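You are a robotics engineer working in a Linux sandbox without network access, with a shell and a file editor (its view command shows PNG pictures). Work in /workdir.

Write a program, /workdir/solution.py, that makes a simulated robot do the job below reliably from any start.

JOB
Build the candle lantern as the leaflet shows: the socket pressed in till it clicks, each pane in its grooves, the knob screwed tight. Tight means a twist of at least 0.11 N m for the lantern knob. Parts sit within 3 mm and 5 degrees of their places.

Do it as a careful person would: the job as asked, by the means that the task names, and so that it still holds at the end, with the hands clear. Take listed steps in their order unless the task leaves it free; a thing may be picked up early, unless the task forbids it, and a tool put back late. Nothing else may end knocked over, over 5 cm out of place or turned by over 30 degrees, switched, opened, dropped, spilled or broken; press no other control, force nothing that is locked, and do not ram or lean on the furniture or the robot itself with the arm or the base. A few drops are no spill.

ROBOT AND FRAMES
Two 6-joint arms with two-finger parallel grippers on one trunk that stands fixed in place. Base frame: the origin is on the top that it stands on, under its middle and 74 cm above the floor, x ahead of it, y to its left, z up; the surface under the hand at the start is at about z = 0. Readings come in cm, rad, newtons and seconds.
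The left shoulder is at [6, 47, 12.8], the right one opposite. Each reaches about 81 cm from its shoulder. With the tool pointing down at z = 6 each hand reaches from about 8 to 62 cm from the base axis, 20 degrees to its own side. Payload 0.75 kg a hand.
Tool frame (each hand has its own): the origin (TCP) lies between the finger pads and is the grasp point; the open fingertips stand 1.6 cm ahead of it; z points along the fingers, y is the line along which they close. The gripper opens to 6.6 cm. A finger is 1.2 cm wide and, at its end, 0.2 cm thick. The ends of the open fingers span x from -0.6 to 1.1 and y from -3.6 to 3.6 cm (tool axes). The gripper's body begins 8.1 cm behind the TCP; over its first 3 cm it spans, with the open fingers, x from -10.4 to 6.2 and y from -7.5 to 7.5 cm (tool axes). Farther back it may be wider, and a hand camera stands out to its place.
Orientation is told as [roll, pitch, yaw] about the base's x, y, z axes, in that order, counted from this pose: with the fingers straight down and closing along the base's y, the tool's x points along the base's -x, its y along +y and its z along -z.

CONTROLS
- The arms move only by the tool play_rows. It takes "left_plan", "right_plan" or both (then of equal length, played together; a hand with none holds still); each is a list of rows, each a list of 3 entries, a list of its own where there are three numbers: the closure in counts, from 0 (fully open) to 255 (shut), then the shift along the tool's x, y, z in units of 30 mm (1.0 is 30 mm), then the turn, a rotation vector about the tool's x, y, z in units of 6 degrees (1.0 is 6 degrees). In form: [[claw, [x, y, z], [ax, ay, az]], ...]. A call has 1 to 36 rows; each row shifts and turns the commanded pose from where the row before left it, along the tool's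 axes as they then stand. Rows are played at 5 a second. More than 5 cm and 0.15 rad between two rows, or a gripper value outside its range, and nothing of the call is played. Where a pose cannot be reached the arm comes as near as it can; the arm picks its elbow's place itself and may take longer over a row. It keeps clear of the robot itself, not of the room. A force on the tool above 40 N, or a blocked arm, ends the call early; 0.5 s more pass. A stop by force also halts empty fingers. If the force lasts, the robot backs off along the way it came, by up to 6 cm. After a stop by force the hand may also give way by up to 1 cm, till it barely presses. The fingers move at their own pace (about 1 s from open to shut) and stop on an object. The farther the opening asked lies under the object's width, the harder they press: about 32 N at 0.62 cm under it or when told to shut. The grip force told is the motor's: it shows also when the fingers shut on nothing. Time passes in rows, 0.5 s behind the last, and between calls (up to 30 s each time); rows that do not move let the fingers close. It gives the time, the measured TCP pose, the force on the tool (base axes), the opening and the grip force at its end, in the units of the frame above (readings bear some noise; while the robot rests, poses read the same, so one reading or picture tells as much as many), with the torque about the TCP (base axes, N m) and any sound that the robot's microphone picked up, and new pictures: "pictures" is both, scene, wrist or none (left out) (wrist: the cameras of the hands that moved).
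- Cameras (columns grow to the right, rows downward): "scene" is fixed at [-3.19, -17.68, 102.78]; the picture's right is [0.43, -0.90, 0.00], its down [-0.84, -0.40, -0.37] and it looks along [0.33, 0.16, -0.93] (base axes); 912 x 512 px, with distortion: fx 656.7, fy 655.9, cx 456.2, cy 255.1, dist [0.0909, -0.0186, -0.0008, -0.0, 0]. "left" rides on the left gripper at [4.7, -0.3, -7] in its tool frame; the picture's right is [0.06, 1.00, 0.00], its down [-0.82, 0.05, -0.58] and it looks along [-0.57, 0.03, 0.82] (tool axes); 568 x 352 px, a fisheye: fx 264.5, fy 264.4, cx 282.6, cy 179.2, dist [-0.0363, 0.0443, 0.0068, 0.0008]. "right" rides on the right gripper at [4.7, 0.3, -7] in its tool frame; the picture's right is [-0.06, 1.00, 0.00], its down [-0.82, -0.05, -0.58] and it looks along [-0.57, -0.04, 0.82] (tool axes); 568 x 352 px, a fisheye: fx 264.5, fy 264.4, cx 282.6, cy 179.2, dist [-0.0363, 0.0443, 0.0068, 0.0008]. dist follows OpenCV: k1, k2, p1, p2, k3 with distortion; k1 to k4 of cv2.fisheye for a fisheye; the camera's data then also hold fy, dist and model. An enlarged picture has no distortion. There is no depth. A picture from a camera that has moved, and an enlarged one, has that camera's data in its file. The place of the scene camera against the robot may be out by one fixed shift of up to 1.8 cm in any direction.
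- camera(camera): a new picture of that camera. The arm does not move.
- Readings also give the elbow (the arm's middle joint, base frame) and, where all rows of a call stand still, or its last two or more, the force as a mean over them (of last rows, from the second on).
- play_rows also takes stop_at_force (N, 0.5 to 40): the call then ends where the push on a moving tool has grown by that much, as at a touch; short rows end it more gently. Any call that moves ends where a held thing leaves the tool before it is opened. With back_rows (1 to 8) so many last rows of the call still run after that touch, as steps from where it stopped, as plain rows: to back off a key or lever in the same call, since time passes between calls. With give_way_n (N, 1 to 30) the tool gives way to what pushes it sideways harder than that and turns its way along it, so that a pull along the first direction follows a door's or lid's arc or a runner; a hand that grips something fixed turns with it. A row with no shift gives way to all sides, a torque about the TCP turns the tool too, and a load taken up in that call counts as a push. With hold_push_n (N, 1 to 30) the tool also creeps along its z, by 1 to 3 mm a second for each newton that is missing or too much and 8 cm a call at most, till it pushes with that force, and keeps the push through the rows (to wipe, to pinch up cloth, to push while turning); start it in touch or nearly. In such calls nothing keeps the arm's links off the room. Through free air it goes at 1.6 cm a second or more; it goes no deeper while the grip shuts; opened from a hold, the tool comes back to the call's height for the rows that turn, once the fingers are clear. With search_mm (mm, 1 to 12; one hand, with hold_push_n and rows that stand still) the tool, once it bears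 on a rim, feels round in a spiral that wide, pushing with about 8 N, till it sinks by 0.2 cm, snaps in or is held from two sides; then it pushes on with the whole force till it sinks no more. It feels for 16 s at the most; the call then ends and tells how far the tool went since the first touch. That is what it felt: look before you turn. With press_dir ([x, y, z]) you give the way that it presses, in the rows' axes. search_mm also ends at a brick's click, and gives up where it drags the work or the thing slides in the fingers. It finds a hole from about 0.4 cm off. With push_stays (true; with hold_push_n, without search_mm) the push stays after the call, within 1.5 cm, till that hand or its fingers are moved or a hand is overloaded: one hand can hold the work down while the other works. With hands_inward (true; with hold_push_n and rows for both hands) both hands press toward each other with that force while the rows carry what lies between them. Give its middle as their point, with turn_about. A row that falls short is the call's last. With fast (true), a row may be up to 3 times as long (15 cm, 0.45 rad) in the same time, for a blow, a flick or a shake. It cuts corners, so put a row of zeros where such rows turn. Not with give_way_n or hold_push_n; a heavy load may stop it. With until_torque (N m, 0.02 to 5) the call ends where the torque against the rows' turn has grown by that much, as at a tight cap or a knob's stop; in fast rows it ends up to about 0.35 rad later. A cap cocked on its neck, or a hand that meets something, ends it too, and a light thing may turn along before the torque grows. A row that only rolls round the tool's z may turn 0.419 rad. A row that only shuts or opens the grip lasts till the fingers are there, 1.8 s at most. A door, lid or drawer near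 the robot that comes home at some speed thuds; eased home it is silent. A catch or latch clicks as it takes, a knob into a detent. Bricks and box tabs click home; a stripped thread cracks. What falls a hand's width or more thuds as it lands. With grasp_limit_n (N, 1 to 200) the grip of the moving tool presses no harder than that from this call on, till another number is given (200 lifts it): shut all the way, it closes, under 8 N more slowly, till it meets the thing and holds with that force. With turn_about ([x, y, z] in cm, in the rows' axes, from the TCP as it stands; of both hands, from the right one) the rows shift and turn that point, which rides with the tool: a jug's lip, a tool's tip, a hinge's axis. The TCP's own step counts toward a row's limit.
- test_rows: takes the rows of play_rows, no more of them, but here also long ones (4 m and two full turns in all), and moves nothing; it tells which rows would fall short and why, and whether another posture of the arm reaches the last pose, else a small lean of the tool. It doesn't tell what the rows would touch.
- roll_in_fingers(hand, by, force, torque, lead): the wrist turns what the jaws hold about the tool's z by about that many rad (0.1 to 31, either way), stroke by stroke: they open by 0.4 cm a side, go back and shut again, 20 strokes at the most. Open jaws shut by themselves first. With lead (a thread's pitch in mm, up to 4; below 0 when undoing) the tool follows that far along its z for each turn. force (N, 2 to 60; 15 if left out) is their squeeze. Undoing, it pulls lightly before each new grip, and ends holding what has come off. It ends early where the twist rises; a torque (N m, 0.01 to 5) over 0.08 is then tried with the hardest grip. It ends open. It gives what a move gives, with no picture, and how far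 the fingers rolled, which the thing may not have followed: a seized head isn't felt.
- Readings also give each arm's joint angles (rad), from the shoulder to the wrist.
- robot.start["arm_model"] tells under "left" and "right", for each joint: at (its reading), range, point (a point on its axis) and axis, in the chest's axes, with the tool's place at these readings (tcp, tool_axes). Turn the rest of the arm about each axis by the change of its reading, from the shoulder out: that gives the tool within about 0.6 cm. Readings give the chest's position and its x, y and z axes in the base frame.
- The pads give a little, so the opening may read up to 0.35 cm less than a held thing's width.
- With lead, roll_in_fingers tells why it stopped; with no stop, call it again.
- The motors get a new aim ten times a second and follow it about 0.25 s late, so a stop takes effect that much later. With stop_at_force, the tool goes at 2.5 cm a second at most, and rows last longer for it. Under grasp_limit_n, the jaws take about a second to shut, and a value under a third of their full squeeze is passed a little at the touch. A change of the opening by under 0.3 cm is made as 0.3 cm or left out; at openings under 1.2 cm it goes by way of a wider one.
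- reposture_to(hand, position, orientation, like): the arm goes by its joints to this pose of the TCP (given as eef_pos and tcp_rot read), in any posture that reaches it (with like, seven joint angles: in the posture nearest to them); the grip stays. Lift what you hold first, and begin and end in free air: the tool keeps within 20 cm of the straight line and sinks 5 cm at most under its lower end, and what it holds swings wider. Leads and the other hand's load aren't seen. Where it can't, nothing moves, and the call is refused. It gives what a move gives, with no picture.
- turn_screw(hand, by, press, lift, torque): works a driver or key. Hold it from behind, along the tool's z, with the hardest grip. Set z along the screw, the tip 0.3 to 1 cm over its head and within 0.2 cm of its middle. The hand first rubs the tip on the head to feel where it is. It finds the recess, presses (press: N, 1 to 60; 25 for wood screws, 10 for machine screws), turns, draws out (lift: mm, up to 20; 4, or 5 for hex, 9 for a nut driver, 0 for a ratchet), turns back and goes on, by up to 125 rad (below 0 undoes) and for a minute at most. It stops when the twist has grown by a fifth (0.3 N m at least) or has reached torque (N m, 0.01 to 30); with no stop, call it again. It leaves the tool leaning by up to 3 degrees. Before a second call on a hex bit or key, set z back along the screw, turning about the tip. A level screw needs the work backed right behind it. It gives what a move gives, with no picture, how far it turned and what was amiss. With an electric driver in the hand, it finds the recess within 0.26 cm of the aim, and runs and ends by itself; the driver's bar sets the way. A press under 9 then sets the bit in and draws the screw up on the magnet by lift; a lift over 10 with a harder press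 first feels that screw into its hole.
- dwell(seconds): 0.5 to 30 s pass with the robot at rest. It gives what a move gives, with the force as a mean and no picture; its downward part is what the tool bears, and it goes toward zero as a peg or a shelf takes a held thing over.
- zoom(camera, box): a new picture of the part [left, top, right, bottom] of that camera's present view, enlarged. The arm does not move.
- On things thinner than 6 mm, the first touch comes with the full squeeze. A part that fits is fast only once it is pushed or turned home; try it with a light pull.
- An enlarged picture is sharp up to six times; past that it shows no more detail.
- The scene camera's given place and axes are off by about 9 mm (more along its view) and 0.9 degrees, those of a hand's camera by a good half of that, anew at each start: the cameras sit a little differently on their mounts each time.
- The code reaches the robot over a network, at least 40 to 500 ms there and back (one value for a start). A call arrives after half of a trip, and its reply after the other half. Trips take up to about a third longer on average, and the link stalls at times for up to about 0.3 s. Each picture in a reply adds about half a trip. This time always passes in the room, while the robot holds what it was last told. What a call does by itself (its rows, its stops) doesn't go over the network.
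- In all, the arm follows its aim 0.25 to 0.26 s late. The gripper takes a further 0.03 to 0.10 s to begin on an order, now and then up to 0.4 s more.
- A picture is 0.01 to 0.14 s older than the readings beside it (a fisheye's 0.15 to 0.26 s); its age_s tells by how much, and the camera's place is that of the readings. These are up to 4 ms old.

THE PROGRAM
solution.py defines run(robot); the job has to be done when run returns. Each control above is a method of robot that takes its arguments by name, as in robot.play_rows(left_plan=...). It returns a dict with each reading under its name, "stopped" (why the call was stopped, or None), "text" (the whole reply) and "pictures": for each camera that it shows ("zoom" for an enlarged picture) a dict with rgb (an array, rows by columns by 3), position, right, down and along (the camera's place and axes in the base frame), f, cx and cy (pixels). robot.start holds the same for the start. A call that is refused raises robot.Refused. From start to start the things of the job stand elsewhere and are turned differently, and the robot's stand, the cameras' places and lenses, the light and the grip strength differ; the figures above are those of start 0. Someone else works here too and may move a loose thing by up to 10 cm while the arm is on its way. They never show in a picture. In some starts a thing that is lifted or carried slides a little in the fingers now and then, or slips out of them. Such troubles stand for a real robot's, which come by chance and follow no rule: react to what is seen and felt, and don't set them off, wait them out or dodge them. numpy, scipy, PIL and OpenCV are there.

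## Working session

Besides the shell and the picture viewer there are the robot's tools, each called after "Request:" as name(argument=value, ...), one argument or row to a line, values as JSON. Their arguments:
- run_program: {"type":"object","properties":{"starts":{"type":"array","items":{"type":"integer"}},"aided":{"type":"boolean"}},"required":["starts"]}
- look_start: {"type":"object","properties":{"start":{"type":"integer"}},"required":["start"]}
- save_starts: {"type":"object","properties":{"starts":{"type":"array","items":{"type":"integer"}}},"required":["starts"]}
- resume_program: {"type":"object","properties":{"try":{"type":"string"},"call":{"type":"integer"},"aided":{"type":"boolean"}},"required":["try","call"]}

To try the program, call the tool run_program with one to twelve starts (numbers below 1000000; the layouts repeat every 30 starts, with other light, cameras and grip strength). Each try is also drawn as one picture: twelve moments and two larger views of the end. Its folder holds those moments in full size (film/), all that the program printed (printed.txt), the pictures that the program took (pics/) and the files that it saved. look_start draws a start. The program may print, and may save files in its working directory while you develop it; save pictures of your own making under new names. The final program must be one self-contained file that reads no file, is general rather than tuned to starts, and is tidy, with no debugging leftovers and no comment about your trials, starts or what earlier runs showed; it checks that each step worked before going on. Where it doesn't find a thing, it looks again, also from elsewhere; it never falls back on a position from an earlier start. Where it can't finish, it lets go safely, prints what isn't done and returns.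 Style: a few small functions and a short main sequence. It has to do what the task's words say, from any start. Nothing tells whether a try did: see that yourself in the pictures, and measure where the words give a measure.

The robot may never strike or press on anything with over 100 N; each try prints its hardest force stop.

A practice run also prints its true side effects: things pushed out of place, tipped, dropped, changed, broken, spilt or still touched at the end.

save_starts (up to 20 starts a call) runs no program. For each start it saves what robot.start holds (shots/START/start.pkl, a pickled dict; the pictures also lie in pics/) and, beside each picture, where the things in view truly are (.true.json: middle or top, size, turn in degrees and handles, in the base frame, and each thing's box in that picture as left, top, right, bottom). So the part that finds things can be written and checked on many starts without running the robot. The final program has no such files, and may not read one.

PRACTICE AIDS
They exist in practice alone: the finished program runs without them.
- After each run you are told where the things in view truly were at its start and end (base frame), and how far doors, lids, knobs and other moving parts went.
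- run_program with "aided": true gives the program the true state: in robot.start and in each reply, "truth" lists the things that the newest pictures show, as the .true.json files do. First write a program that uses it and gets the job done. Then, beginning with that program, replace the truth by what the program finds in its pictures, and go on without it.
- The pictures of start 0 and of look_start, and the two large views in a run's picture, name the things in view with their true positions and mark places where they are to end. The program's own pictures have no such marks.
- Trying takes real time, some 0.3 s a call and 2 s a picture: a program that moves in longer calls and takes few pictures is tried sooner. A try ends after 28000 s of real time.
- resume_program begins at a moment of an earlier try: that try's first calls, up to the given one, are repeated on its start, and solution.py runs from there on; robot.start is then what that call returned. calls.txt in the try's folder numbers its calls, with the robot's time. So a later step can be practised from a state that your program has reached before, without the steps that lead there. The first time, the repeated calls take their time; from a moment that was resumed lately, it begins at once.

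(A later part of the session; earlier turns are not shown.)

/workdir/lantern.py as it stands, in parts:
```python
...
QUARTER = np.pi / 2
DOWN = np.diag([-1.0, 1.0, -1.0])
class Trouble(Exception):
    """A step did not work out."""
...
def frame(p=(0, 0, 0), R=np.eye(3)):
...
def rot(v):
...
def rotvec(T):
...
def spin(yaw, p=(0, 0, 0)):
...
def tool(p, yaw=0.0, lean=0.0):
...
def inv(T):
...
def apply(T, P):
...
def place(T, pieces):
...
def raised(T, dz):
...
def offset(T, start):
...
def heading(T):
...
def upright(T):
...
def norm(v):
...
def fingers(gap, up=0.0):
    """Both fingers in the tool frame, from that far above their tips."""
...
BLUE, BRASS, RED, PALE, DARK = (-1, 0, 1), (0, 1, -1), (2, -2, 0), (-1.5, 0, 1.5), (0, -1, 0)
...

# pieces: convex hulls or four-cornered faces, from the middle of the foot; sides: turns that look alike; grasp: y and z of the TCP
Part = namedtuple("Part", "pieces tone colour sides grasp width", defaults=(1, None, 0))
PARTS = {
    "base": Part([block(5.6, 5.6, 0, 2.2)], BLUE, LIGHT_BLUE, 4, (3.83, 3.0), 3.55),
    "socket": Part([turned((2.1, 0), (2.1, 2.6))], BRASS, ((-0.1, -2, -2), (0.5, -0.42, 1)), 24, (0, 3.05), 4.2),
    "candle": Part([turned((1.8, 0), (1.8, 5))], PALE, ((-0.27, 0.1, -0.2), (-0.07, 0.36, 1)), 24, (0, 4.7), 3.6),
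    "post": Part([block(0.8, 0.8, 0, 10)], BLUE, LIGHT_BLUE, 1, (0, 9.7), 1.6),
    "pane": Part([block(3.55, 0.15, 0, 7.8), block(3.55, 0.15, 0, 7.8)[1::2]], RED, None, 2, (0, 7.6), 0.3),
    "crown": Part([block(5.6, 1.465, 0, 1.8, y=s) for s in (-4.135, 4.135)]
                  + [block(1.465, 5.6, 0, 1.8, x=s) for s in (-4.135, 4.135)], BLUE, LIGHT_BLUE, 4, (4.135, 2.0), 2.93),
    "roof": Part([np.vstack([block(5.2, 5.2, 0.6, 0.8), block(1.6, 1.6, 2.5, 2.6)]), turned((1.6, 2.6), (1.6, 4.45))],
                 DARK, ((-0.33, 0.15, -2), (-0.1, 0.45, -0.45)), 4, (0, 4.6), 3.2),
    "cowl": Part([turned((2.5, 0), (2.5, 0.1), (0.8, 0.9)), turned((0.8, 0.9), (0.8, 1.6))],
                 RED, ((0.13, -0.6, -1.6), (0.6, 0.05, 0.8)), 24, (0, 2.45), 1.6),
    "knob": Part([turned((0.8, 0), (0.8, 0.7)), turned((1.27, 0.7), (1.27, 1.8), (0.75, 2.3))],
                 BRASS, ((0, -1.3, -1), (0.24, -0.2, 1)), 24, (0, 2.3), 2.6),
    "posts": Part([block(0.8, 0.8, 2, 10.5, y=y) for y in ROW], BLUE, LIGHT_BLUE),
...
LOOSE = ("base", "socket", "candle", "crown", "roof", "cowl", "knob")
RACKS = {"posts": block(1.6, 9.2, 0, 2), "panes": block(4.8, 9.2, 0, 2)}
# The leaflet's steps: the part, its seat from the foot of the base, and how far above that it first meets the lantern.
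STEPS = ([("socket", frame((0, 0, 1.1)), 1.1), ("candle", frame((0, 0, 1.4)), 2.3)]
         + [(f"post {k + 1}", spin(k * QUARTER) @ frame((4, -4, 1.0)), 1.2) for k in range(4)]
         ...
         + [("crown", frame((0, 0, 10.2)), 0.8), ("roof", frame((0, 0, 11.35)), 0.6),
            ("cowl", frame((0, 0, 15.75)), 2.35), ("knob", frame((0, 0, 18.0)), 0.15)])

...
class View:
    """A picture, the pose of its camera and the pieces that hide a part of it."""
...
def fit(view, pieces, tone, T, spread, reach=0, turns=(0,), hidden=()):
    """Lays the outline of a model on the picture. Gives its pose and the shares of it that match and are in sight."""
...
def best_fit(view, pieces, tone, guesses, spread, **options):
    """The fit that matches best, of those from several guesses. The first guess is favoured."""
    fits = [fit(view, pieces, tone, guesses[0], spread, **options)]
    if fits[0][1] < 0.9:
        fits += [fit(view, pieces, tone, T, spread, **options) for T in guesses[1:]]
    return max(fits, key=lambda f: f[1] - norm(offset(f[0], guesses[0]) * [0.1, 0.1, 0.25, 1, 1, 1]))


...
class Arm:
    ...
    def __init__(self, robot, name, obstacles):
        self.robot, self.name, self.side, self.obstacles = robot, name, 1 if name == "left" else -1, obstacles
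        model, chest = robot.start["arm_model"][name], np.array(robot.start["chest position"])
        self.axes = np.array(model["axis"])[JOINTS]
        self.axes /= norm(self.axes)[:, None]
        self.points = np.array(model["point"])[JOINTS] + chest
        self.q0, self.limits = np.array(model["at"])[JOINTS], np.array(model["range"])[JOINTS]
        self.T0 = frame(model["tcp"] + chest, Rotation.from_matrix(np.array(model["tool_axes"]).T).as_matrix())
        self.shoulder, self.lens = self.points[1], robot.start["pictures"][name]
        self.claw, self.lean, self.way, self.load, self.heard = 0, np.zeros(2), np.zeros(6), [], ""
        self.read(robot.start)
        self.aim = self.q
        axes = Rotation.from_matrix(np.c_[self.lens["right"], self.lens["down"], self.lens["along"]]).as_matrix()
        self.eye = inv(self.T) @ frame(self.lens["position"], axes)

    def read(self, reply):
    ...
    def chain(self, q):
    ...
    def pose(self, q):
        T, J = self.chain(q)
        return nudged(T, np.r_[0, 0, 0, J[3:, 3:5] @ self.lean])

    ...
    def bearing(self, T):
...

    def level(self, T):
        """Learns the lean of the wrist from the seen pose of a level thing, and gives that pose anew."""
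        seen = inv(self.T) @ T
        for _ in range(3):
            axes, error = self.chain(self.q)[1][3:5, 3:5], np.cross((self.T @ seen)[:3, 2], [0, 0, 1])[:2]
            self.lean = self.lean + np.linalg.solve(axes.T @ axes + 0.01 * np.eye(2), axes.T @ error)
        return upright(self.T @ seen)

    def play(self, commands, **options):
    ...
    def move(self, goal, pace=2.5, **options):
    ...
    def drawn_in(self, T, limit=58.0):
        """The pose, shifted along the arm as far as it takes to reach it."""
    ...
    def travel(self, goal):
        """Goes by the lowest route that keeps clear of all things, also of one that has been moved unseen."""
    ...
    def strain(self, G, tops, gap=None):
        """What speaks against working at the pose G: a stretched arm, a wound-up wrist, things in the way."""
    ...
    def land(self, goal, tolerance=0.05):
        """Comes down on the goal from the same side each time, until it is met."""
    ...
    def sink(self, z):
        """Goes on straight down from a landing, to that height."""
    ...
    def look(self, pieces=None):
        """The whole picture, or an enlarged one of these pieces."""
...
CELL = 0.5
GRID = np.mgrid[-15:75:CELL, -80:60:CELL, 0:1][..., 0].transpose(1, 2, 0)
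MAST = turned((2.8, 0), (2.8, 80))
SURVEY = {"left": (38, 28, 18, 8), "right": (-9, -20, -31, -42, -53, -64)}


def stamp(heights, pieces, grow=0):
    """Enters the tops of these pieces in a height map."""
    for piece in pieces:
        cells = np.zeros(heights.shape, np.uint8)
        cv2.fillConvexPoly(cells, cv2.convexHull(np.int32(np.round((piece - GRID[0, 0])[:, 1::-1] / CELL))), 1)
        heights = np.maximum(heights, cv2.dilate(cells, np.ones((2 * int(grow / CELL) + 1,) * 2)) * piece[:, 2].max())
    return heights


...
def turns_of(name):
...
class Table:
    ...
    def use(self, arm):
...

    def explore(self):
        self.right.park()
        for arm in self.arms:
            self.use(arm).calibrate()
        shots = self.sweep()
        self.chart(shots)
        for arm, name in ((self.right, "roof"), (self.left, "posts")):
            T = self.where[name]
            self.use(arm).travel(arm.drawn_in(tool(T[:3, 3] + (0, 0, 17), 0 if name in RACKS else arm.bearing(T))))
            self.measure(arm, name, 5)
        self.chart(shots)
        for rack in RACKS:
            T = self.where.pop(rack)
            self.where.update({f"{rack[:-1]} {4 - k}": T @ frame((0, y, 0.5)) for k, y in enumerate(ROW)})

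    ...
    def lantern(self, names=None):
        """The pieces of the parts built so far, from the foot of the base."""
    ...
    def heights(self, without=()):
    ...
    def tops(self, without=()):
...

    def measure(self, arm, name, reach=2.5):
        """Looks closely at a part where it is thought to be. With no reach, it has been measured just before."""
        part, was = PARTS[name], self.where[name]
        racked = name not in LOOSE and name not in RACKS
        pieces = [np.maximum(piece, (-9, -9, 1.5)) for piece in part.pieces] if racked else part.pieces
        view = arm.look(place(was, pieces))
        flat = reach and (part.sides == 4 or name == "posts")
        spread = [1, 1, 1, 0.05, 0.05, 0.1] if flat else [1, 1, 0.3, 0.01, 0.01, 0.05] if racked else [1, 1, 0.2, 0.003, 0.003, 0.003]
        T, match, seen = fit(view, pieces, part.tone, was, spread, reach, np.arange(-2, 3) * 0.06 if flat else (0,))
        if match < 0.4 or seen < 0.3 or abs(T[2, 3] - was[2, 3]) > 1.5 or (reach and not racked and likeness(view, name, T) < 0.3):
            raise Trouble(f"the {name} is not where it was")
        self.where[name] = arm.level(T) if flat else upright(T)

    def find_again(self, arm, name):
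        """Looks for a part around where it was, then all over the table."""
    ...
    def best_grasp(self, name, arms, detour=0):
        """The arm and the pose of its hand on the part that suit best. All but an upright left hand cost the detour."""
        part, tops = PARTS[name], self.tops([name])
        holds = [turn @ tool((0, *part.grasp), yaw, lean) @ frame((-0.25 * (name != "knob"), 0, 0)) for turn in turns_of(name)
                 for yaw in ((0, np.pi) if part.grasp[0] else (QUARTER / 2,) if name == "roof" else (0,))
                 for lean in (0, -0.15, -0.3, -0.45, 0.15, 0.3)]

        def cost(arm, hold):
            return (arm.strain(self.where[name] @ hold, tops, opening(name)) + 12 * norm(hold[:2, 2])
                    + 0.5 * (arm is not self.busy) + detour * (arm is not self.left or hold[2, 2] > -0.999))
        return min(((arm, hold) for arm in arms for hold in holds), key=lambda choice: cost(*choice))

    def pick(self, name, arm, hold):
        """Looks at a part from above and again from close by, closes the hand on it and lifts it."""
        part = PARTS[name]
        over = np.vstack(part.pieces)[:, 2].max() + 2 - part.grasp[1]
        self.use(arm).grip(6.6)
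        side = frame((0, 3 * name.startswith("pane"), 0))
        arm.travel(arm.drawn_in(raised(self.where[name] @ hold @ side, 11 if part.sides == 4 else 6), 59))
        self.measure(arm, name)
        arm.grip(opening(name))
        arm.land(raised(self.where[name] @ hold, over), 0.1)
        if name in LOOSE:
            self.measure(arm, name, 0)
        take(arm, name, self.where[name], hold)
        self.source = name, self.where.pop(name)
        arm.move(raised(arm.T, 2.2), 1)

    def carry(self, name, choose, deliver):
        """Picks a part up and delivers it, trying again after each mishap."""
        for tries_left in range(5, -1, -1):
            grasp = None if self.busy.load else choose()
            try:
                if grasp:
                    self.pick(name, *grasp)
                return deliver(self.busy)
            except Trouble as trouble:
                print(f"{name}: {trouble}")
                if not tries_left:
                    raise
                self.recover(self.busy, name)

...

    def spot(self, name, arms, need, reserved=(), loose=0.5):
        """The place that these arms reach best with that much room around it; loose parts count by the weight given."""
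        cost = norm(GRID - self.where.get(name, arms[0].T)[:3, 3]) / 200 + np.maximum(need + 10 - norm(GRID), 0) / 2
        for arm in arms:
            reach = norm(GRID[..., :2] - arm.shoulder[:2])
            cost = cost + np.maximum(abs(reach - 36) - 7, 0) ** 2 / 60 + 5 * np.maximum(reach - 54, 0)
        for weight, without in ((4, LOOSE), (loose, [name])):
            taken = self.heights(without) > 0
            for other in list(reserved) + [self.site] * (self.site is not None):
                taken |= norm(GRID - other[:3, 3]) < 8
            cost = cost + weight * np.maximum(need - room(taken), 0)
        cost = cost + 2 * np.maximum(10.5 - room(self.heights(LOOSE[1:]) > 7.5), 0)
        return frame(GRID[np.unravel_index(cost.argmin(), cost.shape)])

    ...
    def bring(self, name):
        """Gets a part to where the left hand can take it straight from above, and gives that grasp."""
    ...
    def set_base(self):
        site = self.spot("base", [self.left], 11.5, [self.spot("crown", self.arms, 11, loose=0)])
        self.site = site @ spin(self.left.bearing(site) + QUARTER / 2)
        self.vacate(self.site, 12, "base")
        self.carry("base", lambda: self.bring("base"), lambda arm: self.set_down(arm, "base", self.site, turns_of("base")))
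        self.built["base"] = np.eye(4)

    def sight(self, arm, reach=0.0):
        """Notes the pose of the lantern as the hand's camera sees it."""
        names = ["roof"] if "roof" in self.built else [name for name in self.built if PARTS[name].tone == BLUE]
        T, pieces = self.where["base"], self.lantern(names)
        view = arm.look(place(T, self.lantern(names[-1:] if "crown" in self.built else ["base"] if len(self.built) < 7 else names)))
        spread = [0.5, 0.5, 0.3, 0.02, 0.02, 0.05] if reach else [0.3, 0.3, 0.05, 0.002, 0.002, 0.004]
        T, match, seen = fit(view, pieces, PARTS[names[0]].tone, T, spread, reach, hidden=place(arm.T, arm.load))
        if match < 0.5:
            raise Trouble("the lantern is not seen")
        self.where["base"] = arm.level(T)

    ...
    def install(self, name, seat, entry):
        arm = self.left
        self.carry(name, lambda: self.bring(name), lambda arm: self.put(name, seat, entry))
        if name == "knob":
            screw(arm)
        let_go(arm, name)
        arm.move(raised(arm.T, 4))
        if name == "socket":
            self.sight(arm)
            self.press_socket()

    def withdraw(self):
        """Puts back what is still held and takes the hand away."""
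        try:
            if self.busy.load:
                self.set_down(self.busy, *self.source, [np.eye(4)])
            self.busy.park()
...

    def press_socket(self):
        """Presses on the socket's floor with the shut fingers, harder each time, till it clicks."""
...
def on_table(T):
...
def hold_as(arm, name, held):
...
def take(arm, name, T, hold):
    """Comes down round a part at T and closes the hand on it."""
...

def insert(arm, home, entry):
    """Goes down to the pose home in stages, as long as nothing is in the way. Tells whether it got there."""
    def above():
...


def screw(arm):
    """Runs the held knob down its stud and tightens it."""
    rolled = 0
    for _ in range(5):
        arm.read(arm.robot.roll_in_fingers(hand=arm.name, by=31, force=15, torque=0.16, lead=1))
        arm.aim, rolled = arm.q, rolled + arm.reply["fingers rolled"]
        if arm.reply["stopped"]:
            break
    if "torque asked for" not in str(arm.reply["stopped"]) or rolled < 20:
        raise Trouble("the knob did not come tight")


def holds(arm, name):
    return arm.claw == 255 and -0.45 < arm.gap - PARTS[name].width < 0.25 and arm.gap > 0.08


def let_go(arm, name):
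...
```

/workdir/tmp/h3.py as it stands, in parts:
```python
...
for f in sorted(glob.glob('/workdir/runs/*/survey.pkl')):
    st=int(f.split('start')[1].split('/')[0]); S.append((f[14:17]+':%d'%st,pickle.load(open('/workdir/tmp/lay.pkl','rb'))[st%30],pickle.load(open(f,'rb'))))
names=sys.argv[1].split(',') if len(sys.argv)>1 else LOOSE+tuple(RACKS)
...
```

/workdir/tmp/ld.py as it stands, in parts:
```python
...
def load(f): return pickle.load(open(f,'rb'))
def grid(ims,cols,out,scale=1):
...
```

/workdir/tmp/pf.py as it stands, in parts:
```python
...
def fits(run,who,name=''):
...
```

```bash
cd /workdir/tmp && mv site.py sitemap.py; cat dry.py | head -60; wc -l mock.py
```

```text
import sys; sys.path.insert(0,'/workdir')
from core import *
import pickle,types
from solution import SCAN
rb=types.SimpleNamespace(start=pickle.load(open('shots/0/start.pkl','rb')))
for n,s in(('right',1),('left',-1)):
    A=Arm(rb,n)
    for p in SCAN[n]+[(26,-55*s)]: print(n,p,A.ik(tool((*p,32),s*np.pi/2)))
14 mock.py
```

View /workdir/tmp/a.png

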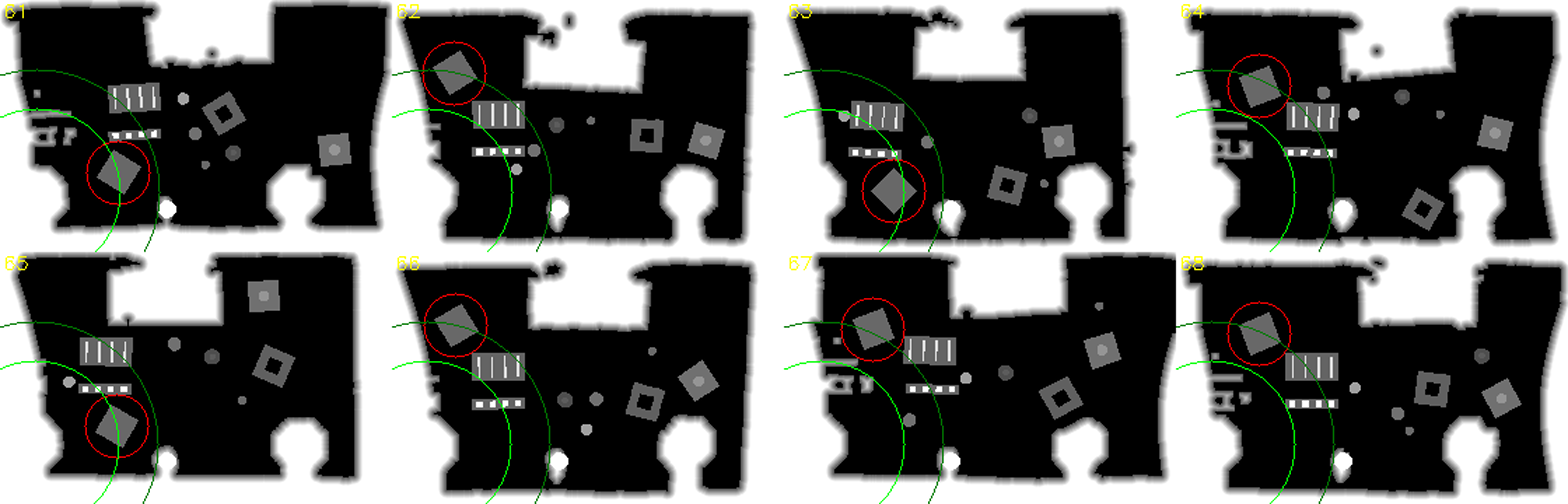

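```bash
cd /workdir && python - <<'E'
s=open('lantern.py').read()
def rep(a,b,n=1):
    global s
    assert s.count(a)==n,(a,s.count(a))
    s=s.replace(a,b)

# ---- kit
rep("grasp: y and z of the TCP","grasp: where the TCP goes")
rep("(3.83, 3.0), 3.55)","(0.25, 3.83, 3.0), 3.55)")
rep("24, (0, 3.05), 4.2)","24, (0.25, 0, 3.05), 4.2)")
rep("24, (0, 4.7), 3.6)","24, (0.25, 0, 4.7), 3.6)")
rep("1, (0, 9.7), 1.6)","1, (0.25, 0, 9.7), 1.6)")
rep("2, (0, 7.6), 0.3)","2, (-0.25, 0, 7.6), 0.3)")
rep("(4.135, 2.0), 2.93)","(0.25, 4.135, 2.0), 2.93)")
rep("4, (0, 4.6), 3.2)","4, (0.25, 0, 4.6), 3.2)")
rep("24, (0, 2.45), 1.6)","24, (0.25, 0, 2.45), 1.6)")
rep("24, (0, 2.3), 2.6)","24, (0, 0, 2.3), 2.6)")
rep('("candle", frame((0, 0, 1.4)), 2.3)','("candle", frame((0, 0, 1.25)), 2.45)')
rep('("cowl", frame((0, 0, 15.75)), 2.35)','("cowl", frame((0, 0, 16.0)), 2.1)')
rep('''turn @ tool((0, *part.grasp), yaw, lean) @ frame((-0.25 * (name != "knob"), 0, 0)) for turn in turns_of(name)
                 for yaw in ((0, np.pi) if part.grasp[0] else''','''turn @ tool((0, y, z), yaw, lean) @ frame((-x, 0, 0)) for turn in turns_of(name)
                 for yaw in ((0, np.pi) if y else''')
rep("        part, tops = PARTS[name], self.tops([name])\n","        (x, y, z), tops = PARTS[name].grasp, self.tops([name])\n")
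rep("+ 2 - part.grasp[1]","+ 2 - part.grasp[2]")

# ---- best_fit
rep('''    return max(fits, key=lambda f: f[1] - norm(offset(f[0], guesses[0]) * [0.1, 0.1, 0.25, 1, 1, 1]))''',
    '''    return max(fits, key=lambda f: f[1] - min(norm(offset(f[0], guesses[0]) * [0.15, 0.15, 0.25, 1, 1, 1]), 0.15))''')

# ---- yaw
rep('''self.claw, self.lean, self.way, self.load, self.heard = 0, np.zeros(2), np.zeros(6), [], ""''',
    '''self.claw, self.way, self.load, self.heard = 0, np.zeros(6), [], ""
        self.lean, self.baseline, self.mark = np.zeros(3), 10.0, None''')
rep("J[3:, 3:5] @ self.lean","J[3:, 3:] @ self.lean",2)
rep('''    def level(self, T):
        """Learns the lean of the wrist from the seen pose of a level thing, and gives that pose anew."""
        seen = inv(self.T) @ T
        for _ in range(3):
            axes, error = self.chain(self.q)[1][3:5, 3:5], np.cross((self.T @ seen)[:3, 2], [0, 0, 1])[:2]
            self.lean = self.lean + np.linalg.solve(axes.T @ axes + 0.01 * np.eye(2), axes.T @ error)
        return upright(self.T @ seen)
''','''    def level(self, T, again=False):
        """Learns the lean of the wrist from the seen pose of a level thing, and gives that pose anew.
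        If the thing is seen again, the shift that it seems to have made tells the twist of the wrist."""
        seen, axes = inv(self.T) @ T, self.chain(self.q)[1][3:, 3:]
        for _ in range(3):
            error, tilts = np.cross((self.T @ seen)[:3, 2], [0, 0, 1])[:2], axes[:2, :2]
            self.lean[:2] += np.linalg.solve(tilts.T @ tilts + 0.01 * np.eye(2), tilts.T @ error)
        if again:
            way, shift = np.array([self.T, self.T @ seen])[:, :2, 3] - self.mark
            self.baseline = 0.8 * self.baseline + way @ way
            if norm(shift) < 0.15 * norm(way):
                self.lean[2] += (way[0] * shift[1] - way[1] * shift[0]) / self.baseline * axes[2, 2]
        self.mark = np.array([self.T, self.T @ seen])[:, :2, 3]
        return upright(self.T @ seen)
''')

# ---- explore
rep('''        for arm, name in ((self.right, "roof"), (self.left, "posts")):
            T = self.where[name]
            self.use(arm).travel(arm.drawn_in(tool(T[:3, 3] + (0, 0, 17), 0 if name in RACKS else arm.bearing(T))))
            self.measure(arm, name, 5)
''','''        self.true_up(self.right, "roof")
        self.true_up(self.left, "posts")
''')
rep('''    def explore(self):''','''    def true_up(self, arm, name):
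        """Looks at a flat thing from two sides, to learn the lean and the twist of the wrist."""
        for tries_left in (2, 1, 0):
            try:
                for side in (4, -4):
                    T = self.where[name]
                    above = tool(T[:3, 3] + (0, 0, 18), 0 if name in RACKS else arm.bearing(T))
                    self.use(arm).travel(arm.drawn_in(above @ frame((0, side, 0))))
                    self.measure(arm, name, 5, side < 0)
                return
            except Trouble:
                if not tries_left:
                    raise
                self.find_again(arm, name)

    def explore(self):''')

# ---- measure
rep('''    def measure(self, arm, name, reach=2.5):''','''    def measure(self, arm, name, reach=2.5, again=False):''')
rep('''        T, match, seen = fit(view, pieces, part.tone, was, spread, reach, np.arange(-2, 3) * 0.06 if flat else (0,))
        if match < 0.4 or seen < 0.3 or abs(T[2, 3] - was[2, 3]) > 1.5 or''','''        T, match, seen = fit(view, pieces, part.tone, was, spread, reach, np.arange(-2, 3) * 0.06 if flat else (0,))
        if racked:
            guesses = [frame(np.r_[T[:2, 3], was[2, 3]], was[:3, :3]) @ frame((x, 0, 0)) for x in (0, -0.5, 0.5, -1, 1, -1.5, 1.5)]
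            T, match, seen = best_fit(view, pieces, part.tone, guesses, spread, reach=0.5)
        if match < 0.4 or seen < 0.3 or abs(T[2, 3] - was[2, 3]) > 1.5 or''')
rep("self.where[name] = arm.level(T) if flat else upright(T)","self.where[name] = arm.level(T, again) if flat else upright(T)")
rep('''        side = frame((0, 3 * name.startswith("pane"), 0))
        arm.travel(arm.drawn_in(raised(self.where[name] @ hold @ side, 11 if part.sides == 4 else 6), 59))
''','''        side, height = (4.6, 10) if name.startswith("pane") else (0, 11 if part.sides == 4 else 6)
        arm.travel(arm.drawn_in(raised(self.where[name] @ hold @ frame((0, side, 0)), height), 59))
''')
rep("for tries_left in range(5, -1, -1):","for tries_left in range(9, -1, -1):")

# ---- site
rep("            cost = cost + np.maximum(abs(reach - 36) - 7, 0) ** 2 / 60 + 5 * np.maximum(reach - 54, 0)\n",
    "            cost = cost + np.maximum(abs(reach - 36) - 7, 0) ** 2 / 60 + 5 * np.maximum(reach - 54, 0) + steady * abs(reach - 30)\n")
rep("def spot(self, name, arms, need, reserved=(), loose=0.5):","def spot(self, name, arms, need, reserved=(), loose=0.5, steady=0.0):")
rep('''[self.spot("crown", self.arms, 11, loose=0)])''','''[self.spot("crown", self.arms, 11, loose=0)], steady=0.5)''')
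open('lantern.py','w').write(s)
E
cat > tmp/site2.py <<'E'
from ld import *
from lantern import *
import types
lay=load('/workdir/tmp/lay.pkl')
ims=[]
base=load(sorted(glob.glob('/workdir/runs/034_start6[26]/state_socket.pkl'))[0])
for d in sorted(glob.glob('/workdir/runs/034*'))+['/workdir/runs/028_start60']:
    t=load(glob.glob(d+'*/state_socket.pkl')[0]) if glob.glob(d+'*/state_socket.pkl') else None
    if t is None: continue
    W=lay[int(d[-2:])%30]; t.built={}; t.site=None
    for k in LOOSE: t.where[k]=frame(np.r_[W[k],0])
    dock=t.spot("crown", t.arms, 11, loose=0); site=t.spot("base",[t.left],11.5,[dock],steady=float(sys.argv[1])); H=t.heights()
    im=np.dstack([np.clip(H*20+(H>0)*60,0,255)]*3).astype(np.uint8)
    def px(p): return (int((p[1]-GRID[0,0,1])/CELL),int((p[0]-GRID[0,0,0])/CELL))
    cv2.circle(im,px(site[:2,3]),23,(255,0,0),1); cv2.circle(im,px(dock[:2,3]),16,(0,100,255),1); cv2.circle(im,px(t.left.shoulder),60,(0,255,0),1)
    im=im[::-1,::-1].copy(); cv2.putText(im,d[-2:],(2,12),0,.45,(255,255,0),1); ims.append(im)
    print(d[-2:],site[:2,3],norm(site[:2,3]-t.left.shoulder[:2]).round(1),dock[:2,3])
grid(ims,4,'/workdir/tmp/a.png',1.4)
E
cd tmp && python site2.py 0.5
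```

```text
Traceback (most recent call last):
  File "/workdir/tmp/site2.py", line 12, in <module>
    dock=t.spot("crown", t.arms, 11, loose=0); site=t.spot("base",[t.left],11.5,[dock],steady=float(sys.argv[1])); H=t.heights()
  File "/workdir/lantern.py", line 737, in spot
    cost = norm(GRID - self.where.get(name, arms[0].T)[:3, 3]) / 200 + np.maximum(need + 10 - norm(GRID), 0) / 2
                                            ^^^^^^^^^
  File "/workdir/lantern.py", line 358, in T
    return self.pose(self.q)
           ~~~~~~~~~^^^^^^^^
  File "/workdir/lantern.py", line 354, in pose
    return nudged(T, np.r_[0, 0, 0, J[3:, 3:] @ self.lean])
                                    ~~~~~~~~~~^~~~~~~~~~~
ValueError: matmul: Input operand 1 has a mismatch in its core dimension 0, with gufunc signature (n?,k),(k,m?)->(n?,m?) (size 2 is different from 3)
```

View /workdir/tmp/a.png

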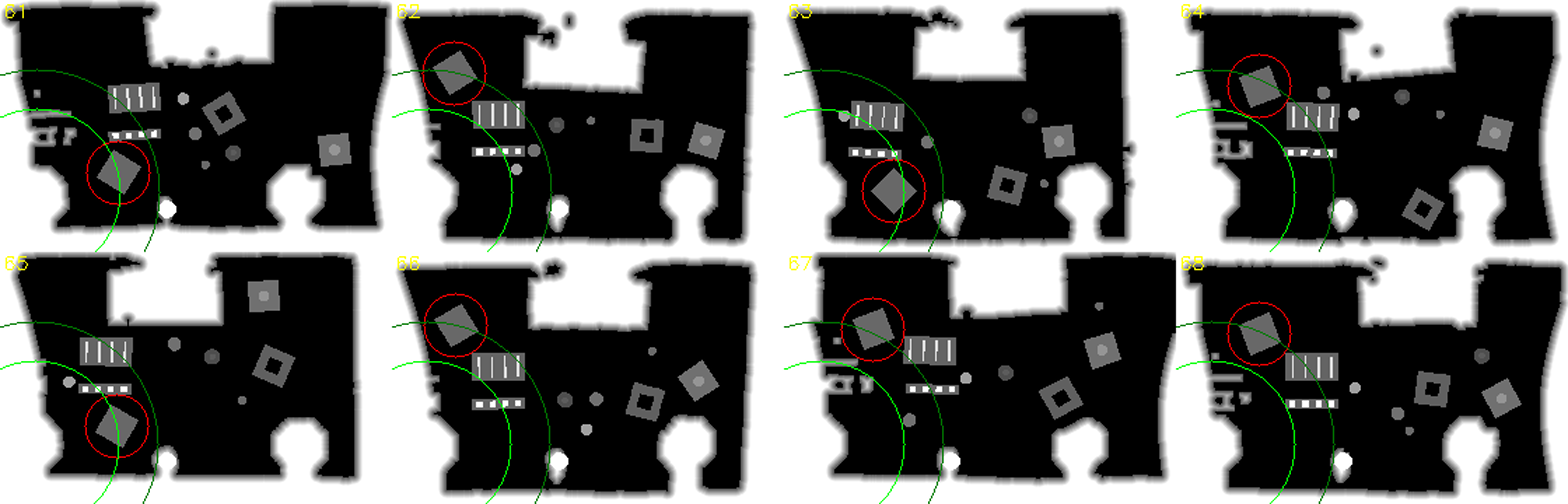

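```bash
cd /workdir/tmp && sed -i 's/    W=lay\[int/    for a in t.arms: a.lean=np.zeros(3)\n    W=lay[int/' site2.py && python site2.py 0.5
```

```text
61 [13. 18.] 29.8 [17.5 -5.5]
62 [ 1.5 19. ] 28.4 [21.  0.]
63 [ 6.5 17. ] 30.0 [21.  0.]
64 [ 7.5 17.5] 29.5 [13.5 -6.5]
65 [12.5 18. ] 29.7 [21.  0.]
66 [ 7.5 17.5] 29.5 [21.  0.]
67 [ 6.5 20.5] 26.5 [14.  -6.5]
68 [ 7.5 17.5] 29.5 [13.  -6.5]
60 [12.5 18. ] 29.7 [21.  0.]
```

View /workdir/tmp/a.png

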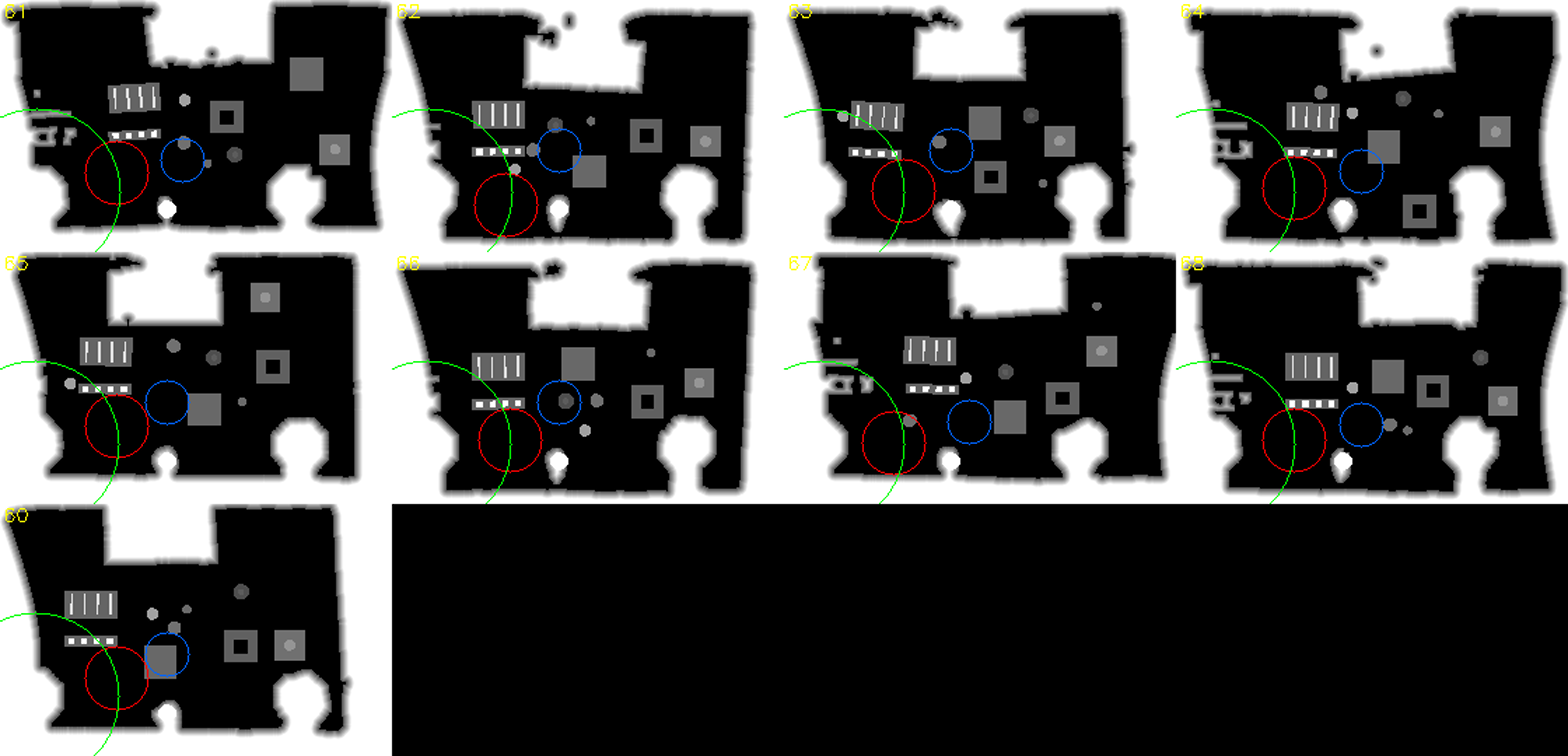

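```bash
cd /workdir && python - <<'E'
s=open('lantern.py').read()
def rep(a,b,n=1):
    global s
    assert s.count(a)==n,(a,s.count(a))
    s=s.replace(a,b)
def between(a,b,new):
    global s
    i=s.index(a); j=s.index(b,i)
    s=s[:i]+new+s[j:]
rep(" + 5 * np.maximum(reach - 54, 0) + steady * abs(reach - 30)\n"," + 5 * np.maximum(reach - 54, 0)\n            cost = cost + steady * np.maximum(abs(reach - 29) - 3, 0)\n")
between("    def sight(self, arm","    def withdraw(self)",'''    def landmarks(self):
        """The pieces by which the lantern is told, and their tone."""
        names = ["roof"] if "roof" in self.built else [name for name in self.built if PARTS[name].tone == BLUE]
        return self.lantern(names), PARTS[names[0]].tone

    def sight(self, arm, reach=0.0):
        """Notes the pose of the lantern as the hand's camera sees it. With no reach, it has been seen just before."""
        was, (pieces, tone) = self.where["base"], self.landmarks()
        view = arm.look(place(was, pieces[-4:] if "crown" in self.built else pieces[:1] if len(self.built) < 7 else pieces))
        spread = [0.5, 0.5, 0.3, 0.02, 0.02, 0.05] if reach else [0.3, 0.3, 0.05, 0.002, 0.002, 0.004]
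        T, match, seen = fit(view, pieces, tone, was, spread, reach, hidden=place(arm.T, arm.load))
        if match < 0.5 or abs(T[2, 3] - was[2, 3]) > 1:
            self.find_lantern(arm)
            raise Trouble("the lantern is not where it was")
        self.where["base"] = arm.level(T, again=not reach)

    def find_lantern(self, arm):
        """Looks for the lantern from higher up, from both sides."""
        was, found = self.where["base"], []
        guesses = [was] + [frame((x, y, 0)) @ was for x in range(-9, 10, 3) for y in range(-9, 10, 3)]
        for side in (-7, 7):
            arm.travel(arm.drawn_in(tool(was[:3, 3] + (0, 0, 31), heading(arm.T)) @ frame((0, side, 0))))
            found.append(best_fit(arm.look(), *self.landmarks(), guesses, [1, 1, 0.3, 0.01, 0.01, 0.1], reach=2,
                                  turns=np.arange(-5, 6) * 0.12, hidden=place(arm.T, arm.load)))
        T, match, seen = max(found, key=lambda f: f[1] * f[2])
        if match > 0.5:
            self.where["base"] = on_table(T)

    def inspect(self, arm, name):
        """Finds how the part truly sits in the hand."""
        view = View(arm.look(place(arm.T, arm.load)).picture, arm.eye, fingers(arm.gap))
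        behind = place(inv(arm.T) @ self.where["base"], self.lantern()) if PARTS[name].tone in (BLUE, PALE) else ()
        T, match, seen = best_fit(view, arm.load, PARTS[name].tone, SLIDES, [0.3, 0.04, 0.3, 0.01, 0.02, 0.01], hidden=behind)
        return T if match > 0.4 else np.eye(4)

    def line_up(self, arm, name, seat, entry):
        """Brings the held part to just over its seat. Gives the seat, turned as it suits the hand."""
        part = PARTS[name]
        if part.sides == 24:
            hold_as(arm, name, arm.held @ spin(QUARTER / 2 - heading(frame(R=DOWN) @ arm.held)))
        tops, aside = self.tops(["base"]), 9 if name in ("candle", "crown", "roof") else -4

        def goal(height, aside=0.0, turn=np.eye(4)):
            G = raised(self.where["base"] @ seat @ turn @ inv(arm.held), height)
            return G @ frame((0, aside if (inv(G) @ self.where["base"])[1, 3] > -1 else -aside, 0))
        seat = seat @ min(turns_of("base" if part.sides == 24 else name),
                          key=lambda turn: arm.strain(goal(0, 0, turn), tops) + arm.strain(goal(entry + 2, aside, turn), tops))
        arm.travel(goal(entry + 2, aside))
        hold_as(arm, name, self.inspect(arm, name) @ arm.held)
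        self.sight(arm, 1.5)
        if part.sides == 4:
            arm.move(goal(entry + 1, 3.5))
        else:
            arm.land(goal(entry + 0.4), 0.4)
        self.sight(arm)
        arm.land(goal(entry + 0.4))
        return seat

    def insert(self, arm, name, home, entry):
        """Goes down to the pose home in stages, as long as nothing is in the way. Tells whether it got there."""
        def above():
            return arm.T[2, 3] - home[2, 3]
        arm.sink(home[2, 3] + entry - 0.7)
        if above() > max(entry - 0.36, 0.45):
            return False
        if name.startswith("pane") and abs(rotvec(self.inspect(arm, name))[1]) > 0.05:
            return False
        for height in np.arange(entry - 2.2, 0.4, -2):
            arm.move(raised(home, height), 0.6, trust=0)
            if above() > height + 0.36:
                return False
        arm.move(raised(home, -0.5), 0.6, trust=0)
        return above() < (0.45 if name == "socket" else 0.25) and holds(arm, name)

    def lies_flat(self, arm, name, seat):
        """Tells whether no corner of a part stands proud of its seat."""
        part, home = PARTS[name], self.where["base"] @ seat
        T, match, seen = fit(arm.look(place(home, part.pieces)), part.pieces, part.tone, home, [0.5, 0.5, 0.5, 0.05, 0.05, 0.05], 1)
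        corners = np.vstack(part.pieces)
        return match > 0.4 and (apply(T, corners) - apply(home, corners))[:, 2].max() < 0.4

    def put(self, arm, name, seat, entry):
        """Sets the held part into the lantern and lets go. If it does not sit, it is lifted out again."""
        seat = self.line_up(arm, name, seat, entry)
        home = self.where["base"] @ seat @ inv(arm.held)
        sits = self.insert(arm, name, home, entry)
        if sits:
            if name == "knob":
                screw(arm)
            let_go(arm, name)
            left = arm.T
            arm.move(arm.drawn_in(raised(left, 8 if PARTS[name].sides == 4 else 4), 59.5))
            if PARTS[name].sides == 4 and not self.lies_flat(arm, name, seat):
                arm.land(raised(left, 2), 0.1)
                take(arm, name, left @ arm.held, inv(arm.held))
                sits = False
        if not sits:
            arm.move(raised(home, entry + 1), 1, trust=0)
            raise Trouble(f"the {name} does not go in")
        return seat

    def install(self, name, seat, entry):
        seat = self.carry(name, lambda: self.bring(name), lambda arm: self.put(arm, name, seat, entry))
        if name == "socket":
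            self.press_socket()
        self.built[name] = seat

''')
rep('''        arm = self.left
        floor = tool(''','''        arm = self.left
        self.sight(arm)
        floor = tool(''')
between("def insert(arm, home","def holds(",'''def screw(arm):
    """Runs the held knob down its stud, and tightens it till the twist is met twice over."""
    arm.load, rolled, tight = [], 0, 0
    for _ in range(12):
        arm.read(arm.robot.roll_in_fingers(hand=arm.name, by=31, force=15, torque=0.16, lead=1))
        arm.aim, rolled, stopped = arm.q, rolled + arm.reply["fingers rolled"], str(arm.reply["stopped"])
        tight = tight + 1 if "torque asked for" in stopped else 0
        if tight == 2 and rolled > 25:
            return
        if tight == 2 or rolled > 70 or "nothing" in stopped:
            break
    raise Trouble("the knob did not come tight")


''')
rep('''def stamp(''','''# How a part may have slid or swung in the fingers.
SLIDES = ([frame((x, 0, z)) for x in (0, -0.3, 0.3, -0.6, 0.6) for z in (0, -0.35, 0.35)]
          + [frame((0, 0, 1), rot([0, a, 0])) @ frame((0, 0, -1)) for a in np.arange(-6, 7) * 0.045 if a])


def stamp(''')
s=s.replace('(-9, -20, -31, -42, -53, -64)}\n\n\n# How','(-9, -20, -31, -42, -53, -64)}\n# How')
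open('lantern.py','w').write(s)
E
cd tmp && cat > in2.py <<'E'
from pf import *
for part in ('socket','candle','post','crown','roof','cowl','knob'):
  o=[]
  for tag,(who,nm,v,pieces,tone,T,spread,a,k,G) in fits('034','inspect',part):
    f0=fit(v,pieces,tone,np.eye(4),spread,**k)
    G,m,seen=best_fit(v,pieces,tone,SLIDES,[0.3, 0.04, 0.3, 0.01, 0.02, 0.01],**k)
    P=np.vstack(pieces); P=P[P[:,2]>P[:,2].max()-.7].mean(0)
    d=apply(G,P)-apply(f0[0],P)
    o.append('%s %.2f/%.2f'%(tag[:2],f0[1],m)+(' *%s r%.1f(old %s r%.1f)'%((apply(G,P)-P).round(2),np.degrees(rotvec(G)[1]),(apply(f0[0],P)-P).round(2),np.degrees(rotvec(f0[0])[1])) if norm(d*[1,1,.5])>.05 else ''))
  print(part,' | '.join(o))
E
python in2.py
```

```text
socket 61 0.83/0.86 | 62 0.87/0.89 | 63 0.85/0.88 | 64 0.81/0.82 | 65 0.80/0.86 | 66 0.85/0.86 | 67 0.89/0.90 | 68 0.87/0.89
candle 61 0.73/0.79 | 62 0.88/0.90 | 63 0.89/0.94 | 64 0.86/0.92 | 65 0.82/0.84 | 66 0.90/0.95 | 67 0.94/0.92 | 68 0.92/0.92
post 61 0.87/0.92 | 61 0.88/0.92 | 61 0.93/0.92 | 61 0.86/0.91 | 62 0.91/0.92 | 62 0.92/0.92 | 62 0.93/0.93 | 62 0.90/0.93 | 63 0.95/0.95 | 63 0.82/0.85 | 63 0.88/0.90 | 63 0.93/0.93 | 64 0.93/0.93 | 64 0.90/0.91 | 64 0.93/0.93 | 64 0.90/0.91 | 65 0.68/0.90 | 65 0.93/0.91 | 65 0.94/0.93 | 65 0.93/0.90 | 66 0.91/0.91 | 66 0.92/0.92 | 66 0.89/0.90 | 66 0.92/0.91 | 67 0.92/0.92 | 67 0.93/0.94 | 67 0.92/0.91 | 67 0.80/0.80 | 68 0.91/0.92 | 68 0.93/0.93 | 68 0.93/0.93 | 68 0.94/0.92
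crown 61 0.61/0.73 | 62 0.85/0.86 | 63 0.72/0.84 | 65 0.61/0.72 | 66 0.93/0.93 | 67 0.75/0.77 | 67 0.72/0.79 | 67 0.73/0.76 | 67 0.72/0.78 | 67 0.72/0.77 | 67 0.72/0.80 | 68 0.77/0.81
roof 61 0.95/0.95 | 62 0.88/0.89 | 63 0.97/0.96 | 65 0.90/0.90 | 66 0.75/0.78 | 68 0.99/0.99
cowl 61 0.74/0.80 | 62 0.86/0.88 | 63 0.78/0.79 | 65 0.86/0.88 | 66 0.89/0.90 | 68 0.85/0.92
knob 61 0.60/0.63 | 62 0.50/0.52 | 63 0.60/0.60 | 65 0.56/0.60 | 66 0.51/0.54 | 68 0.51/0.57
```

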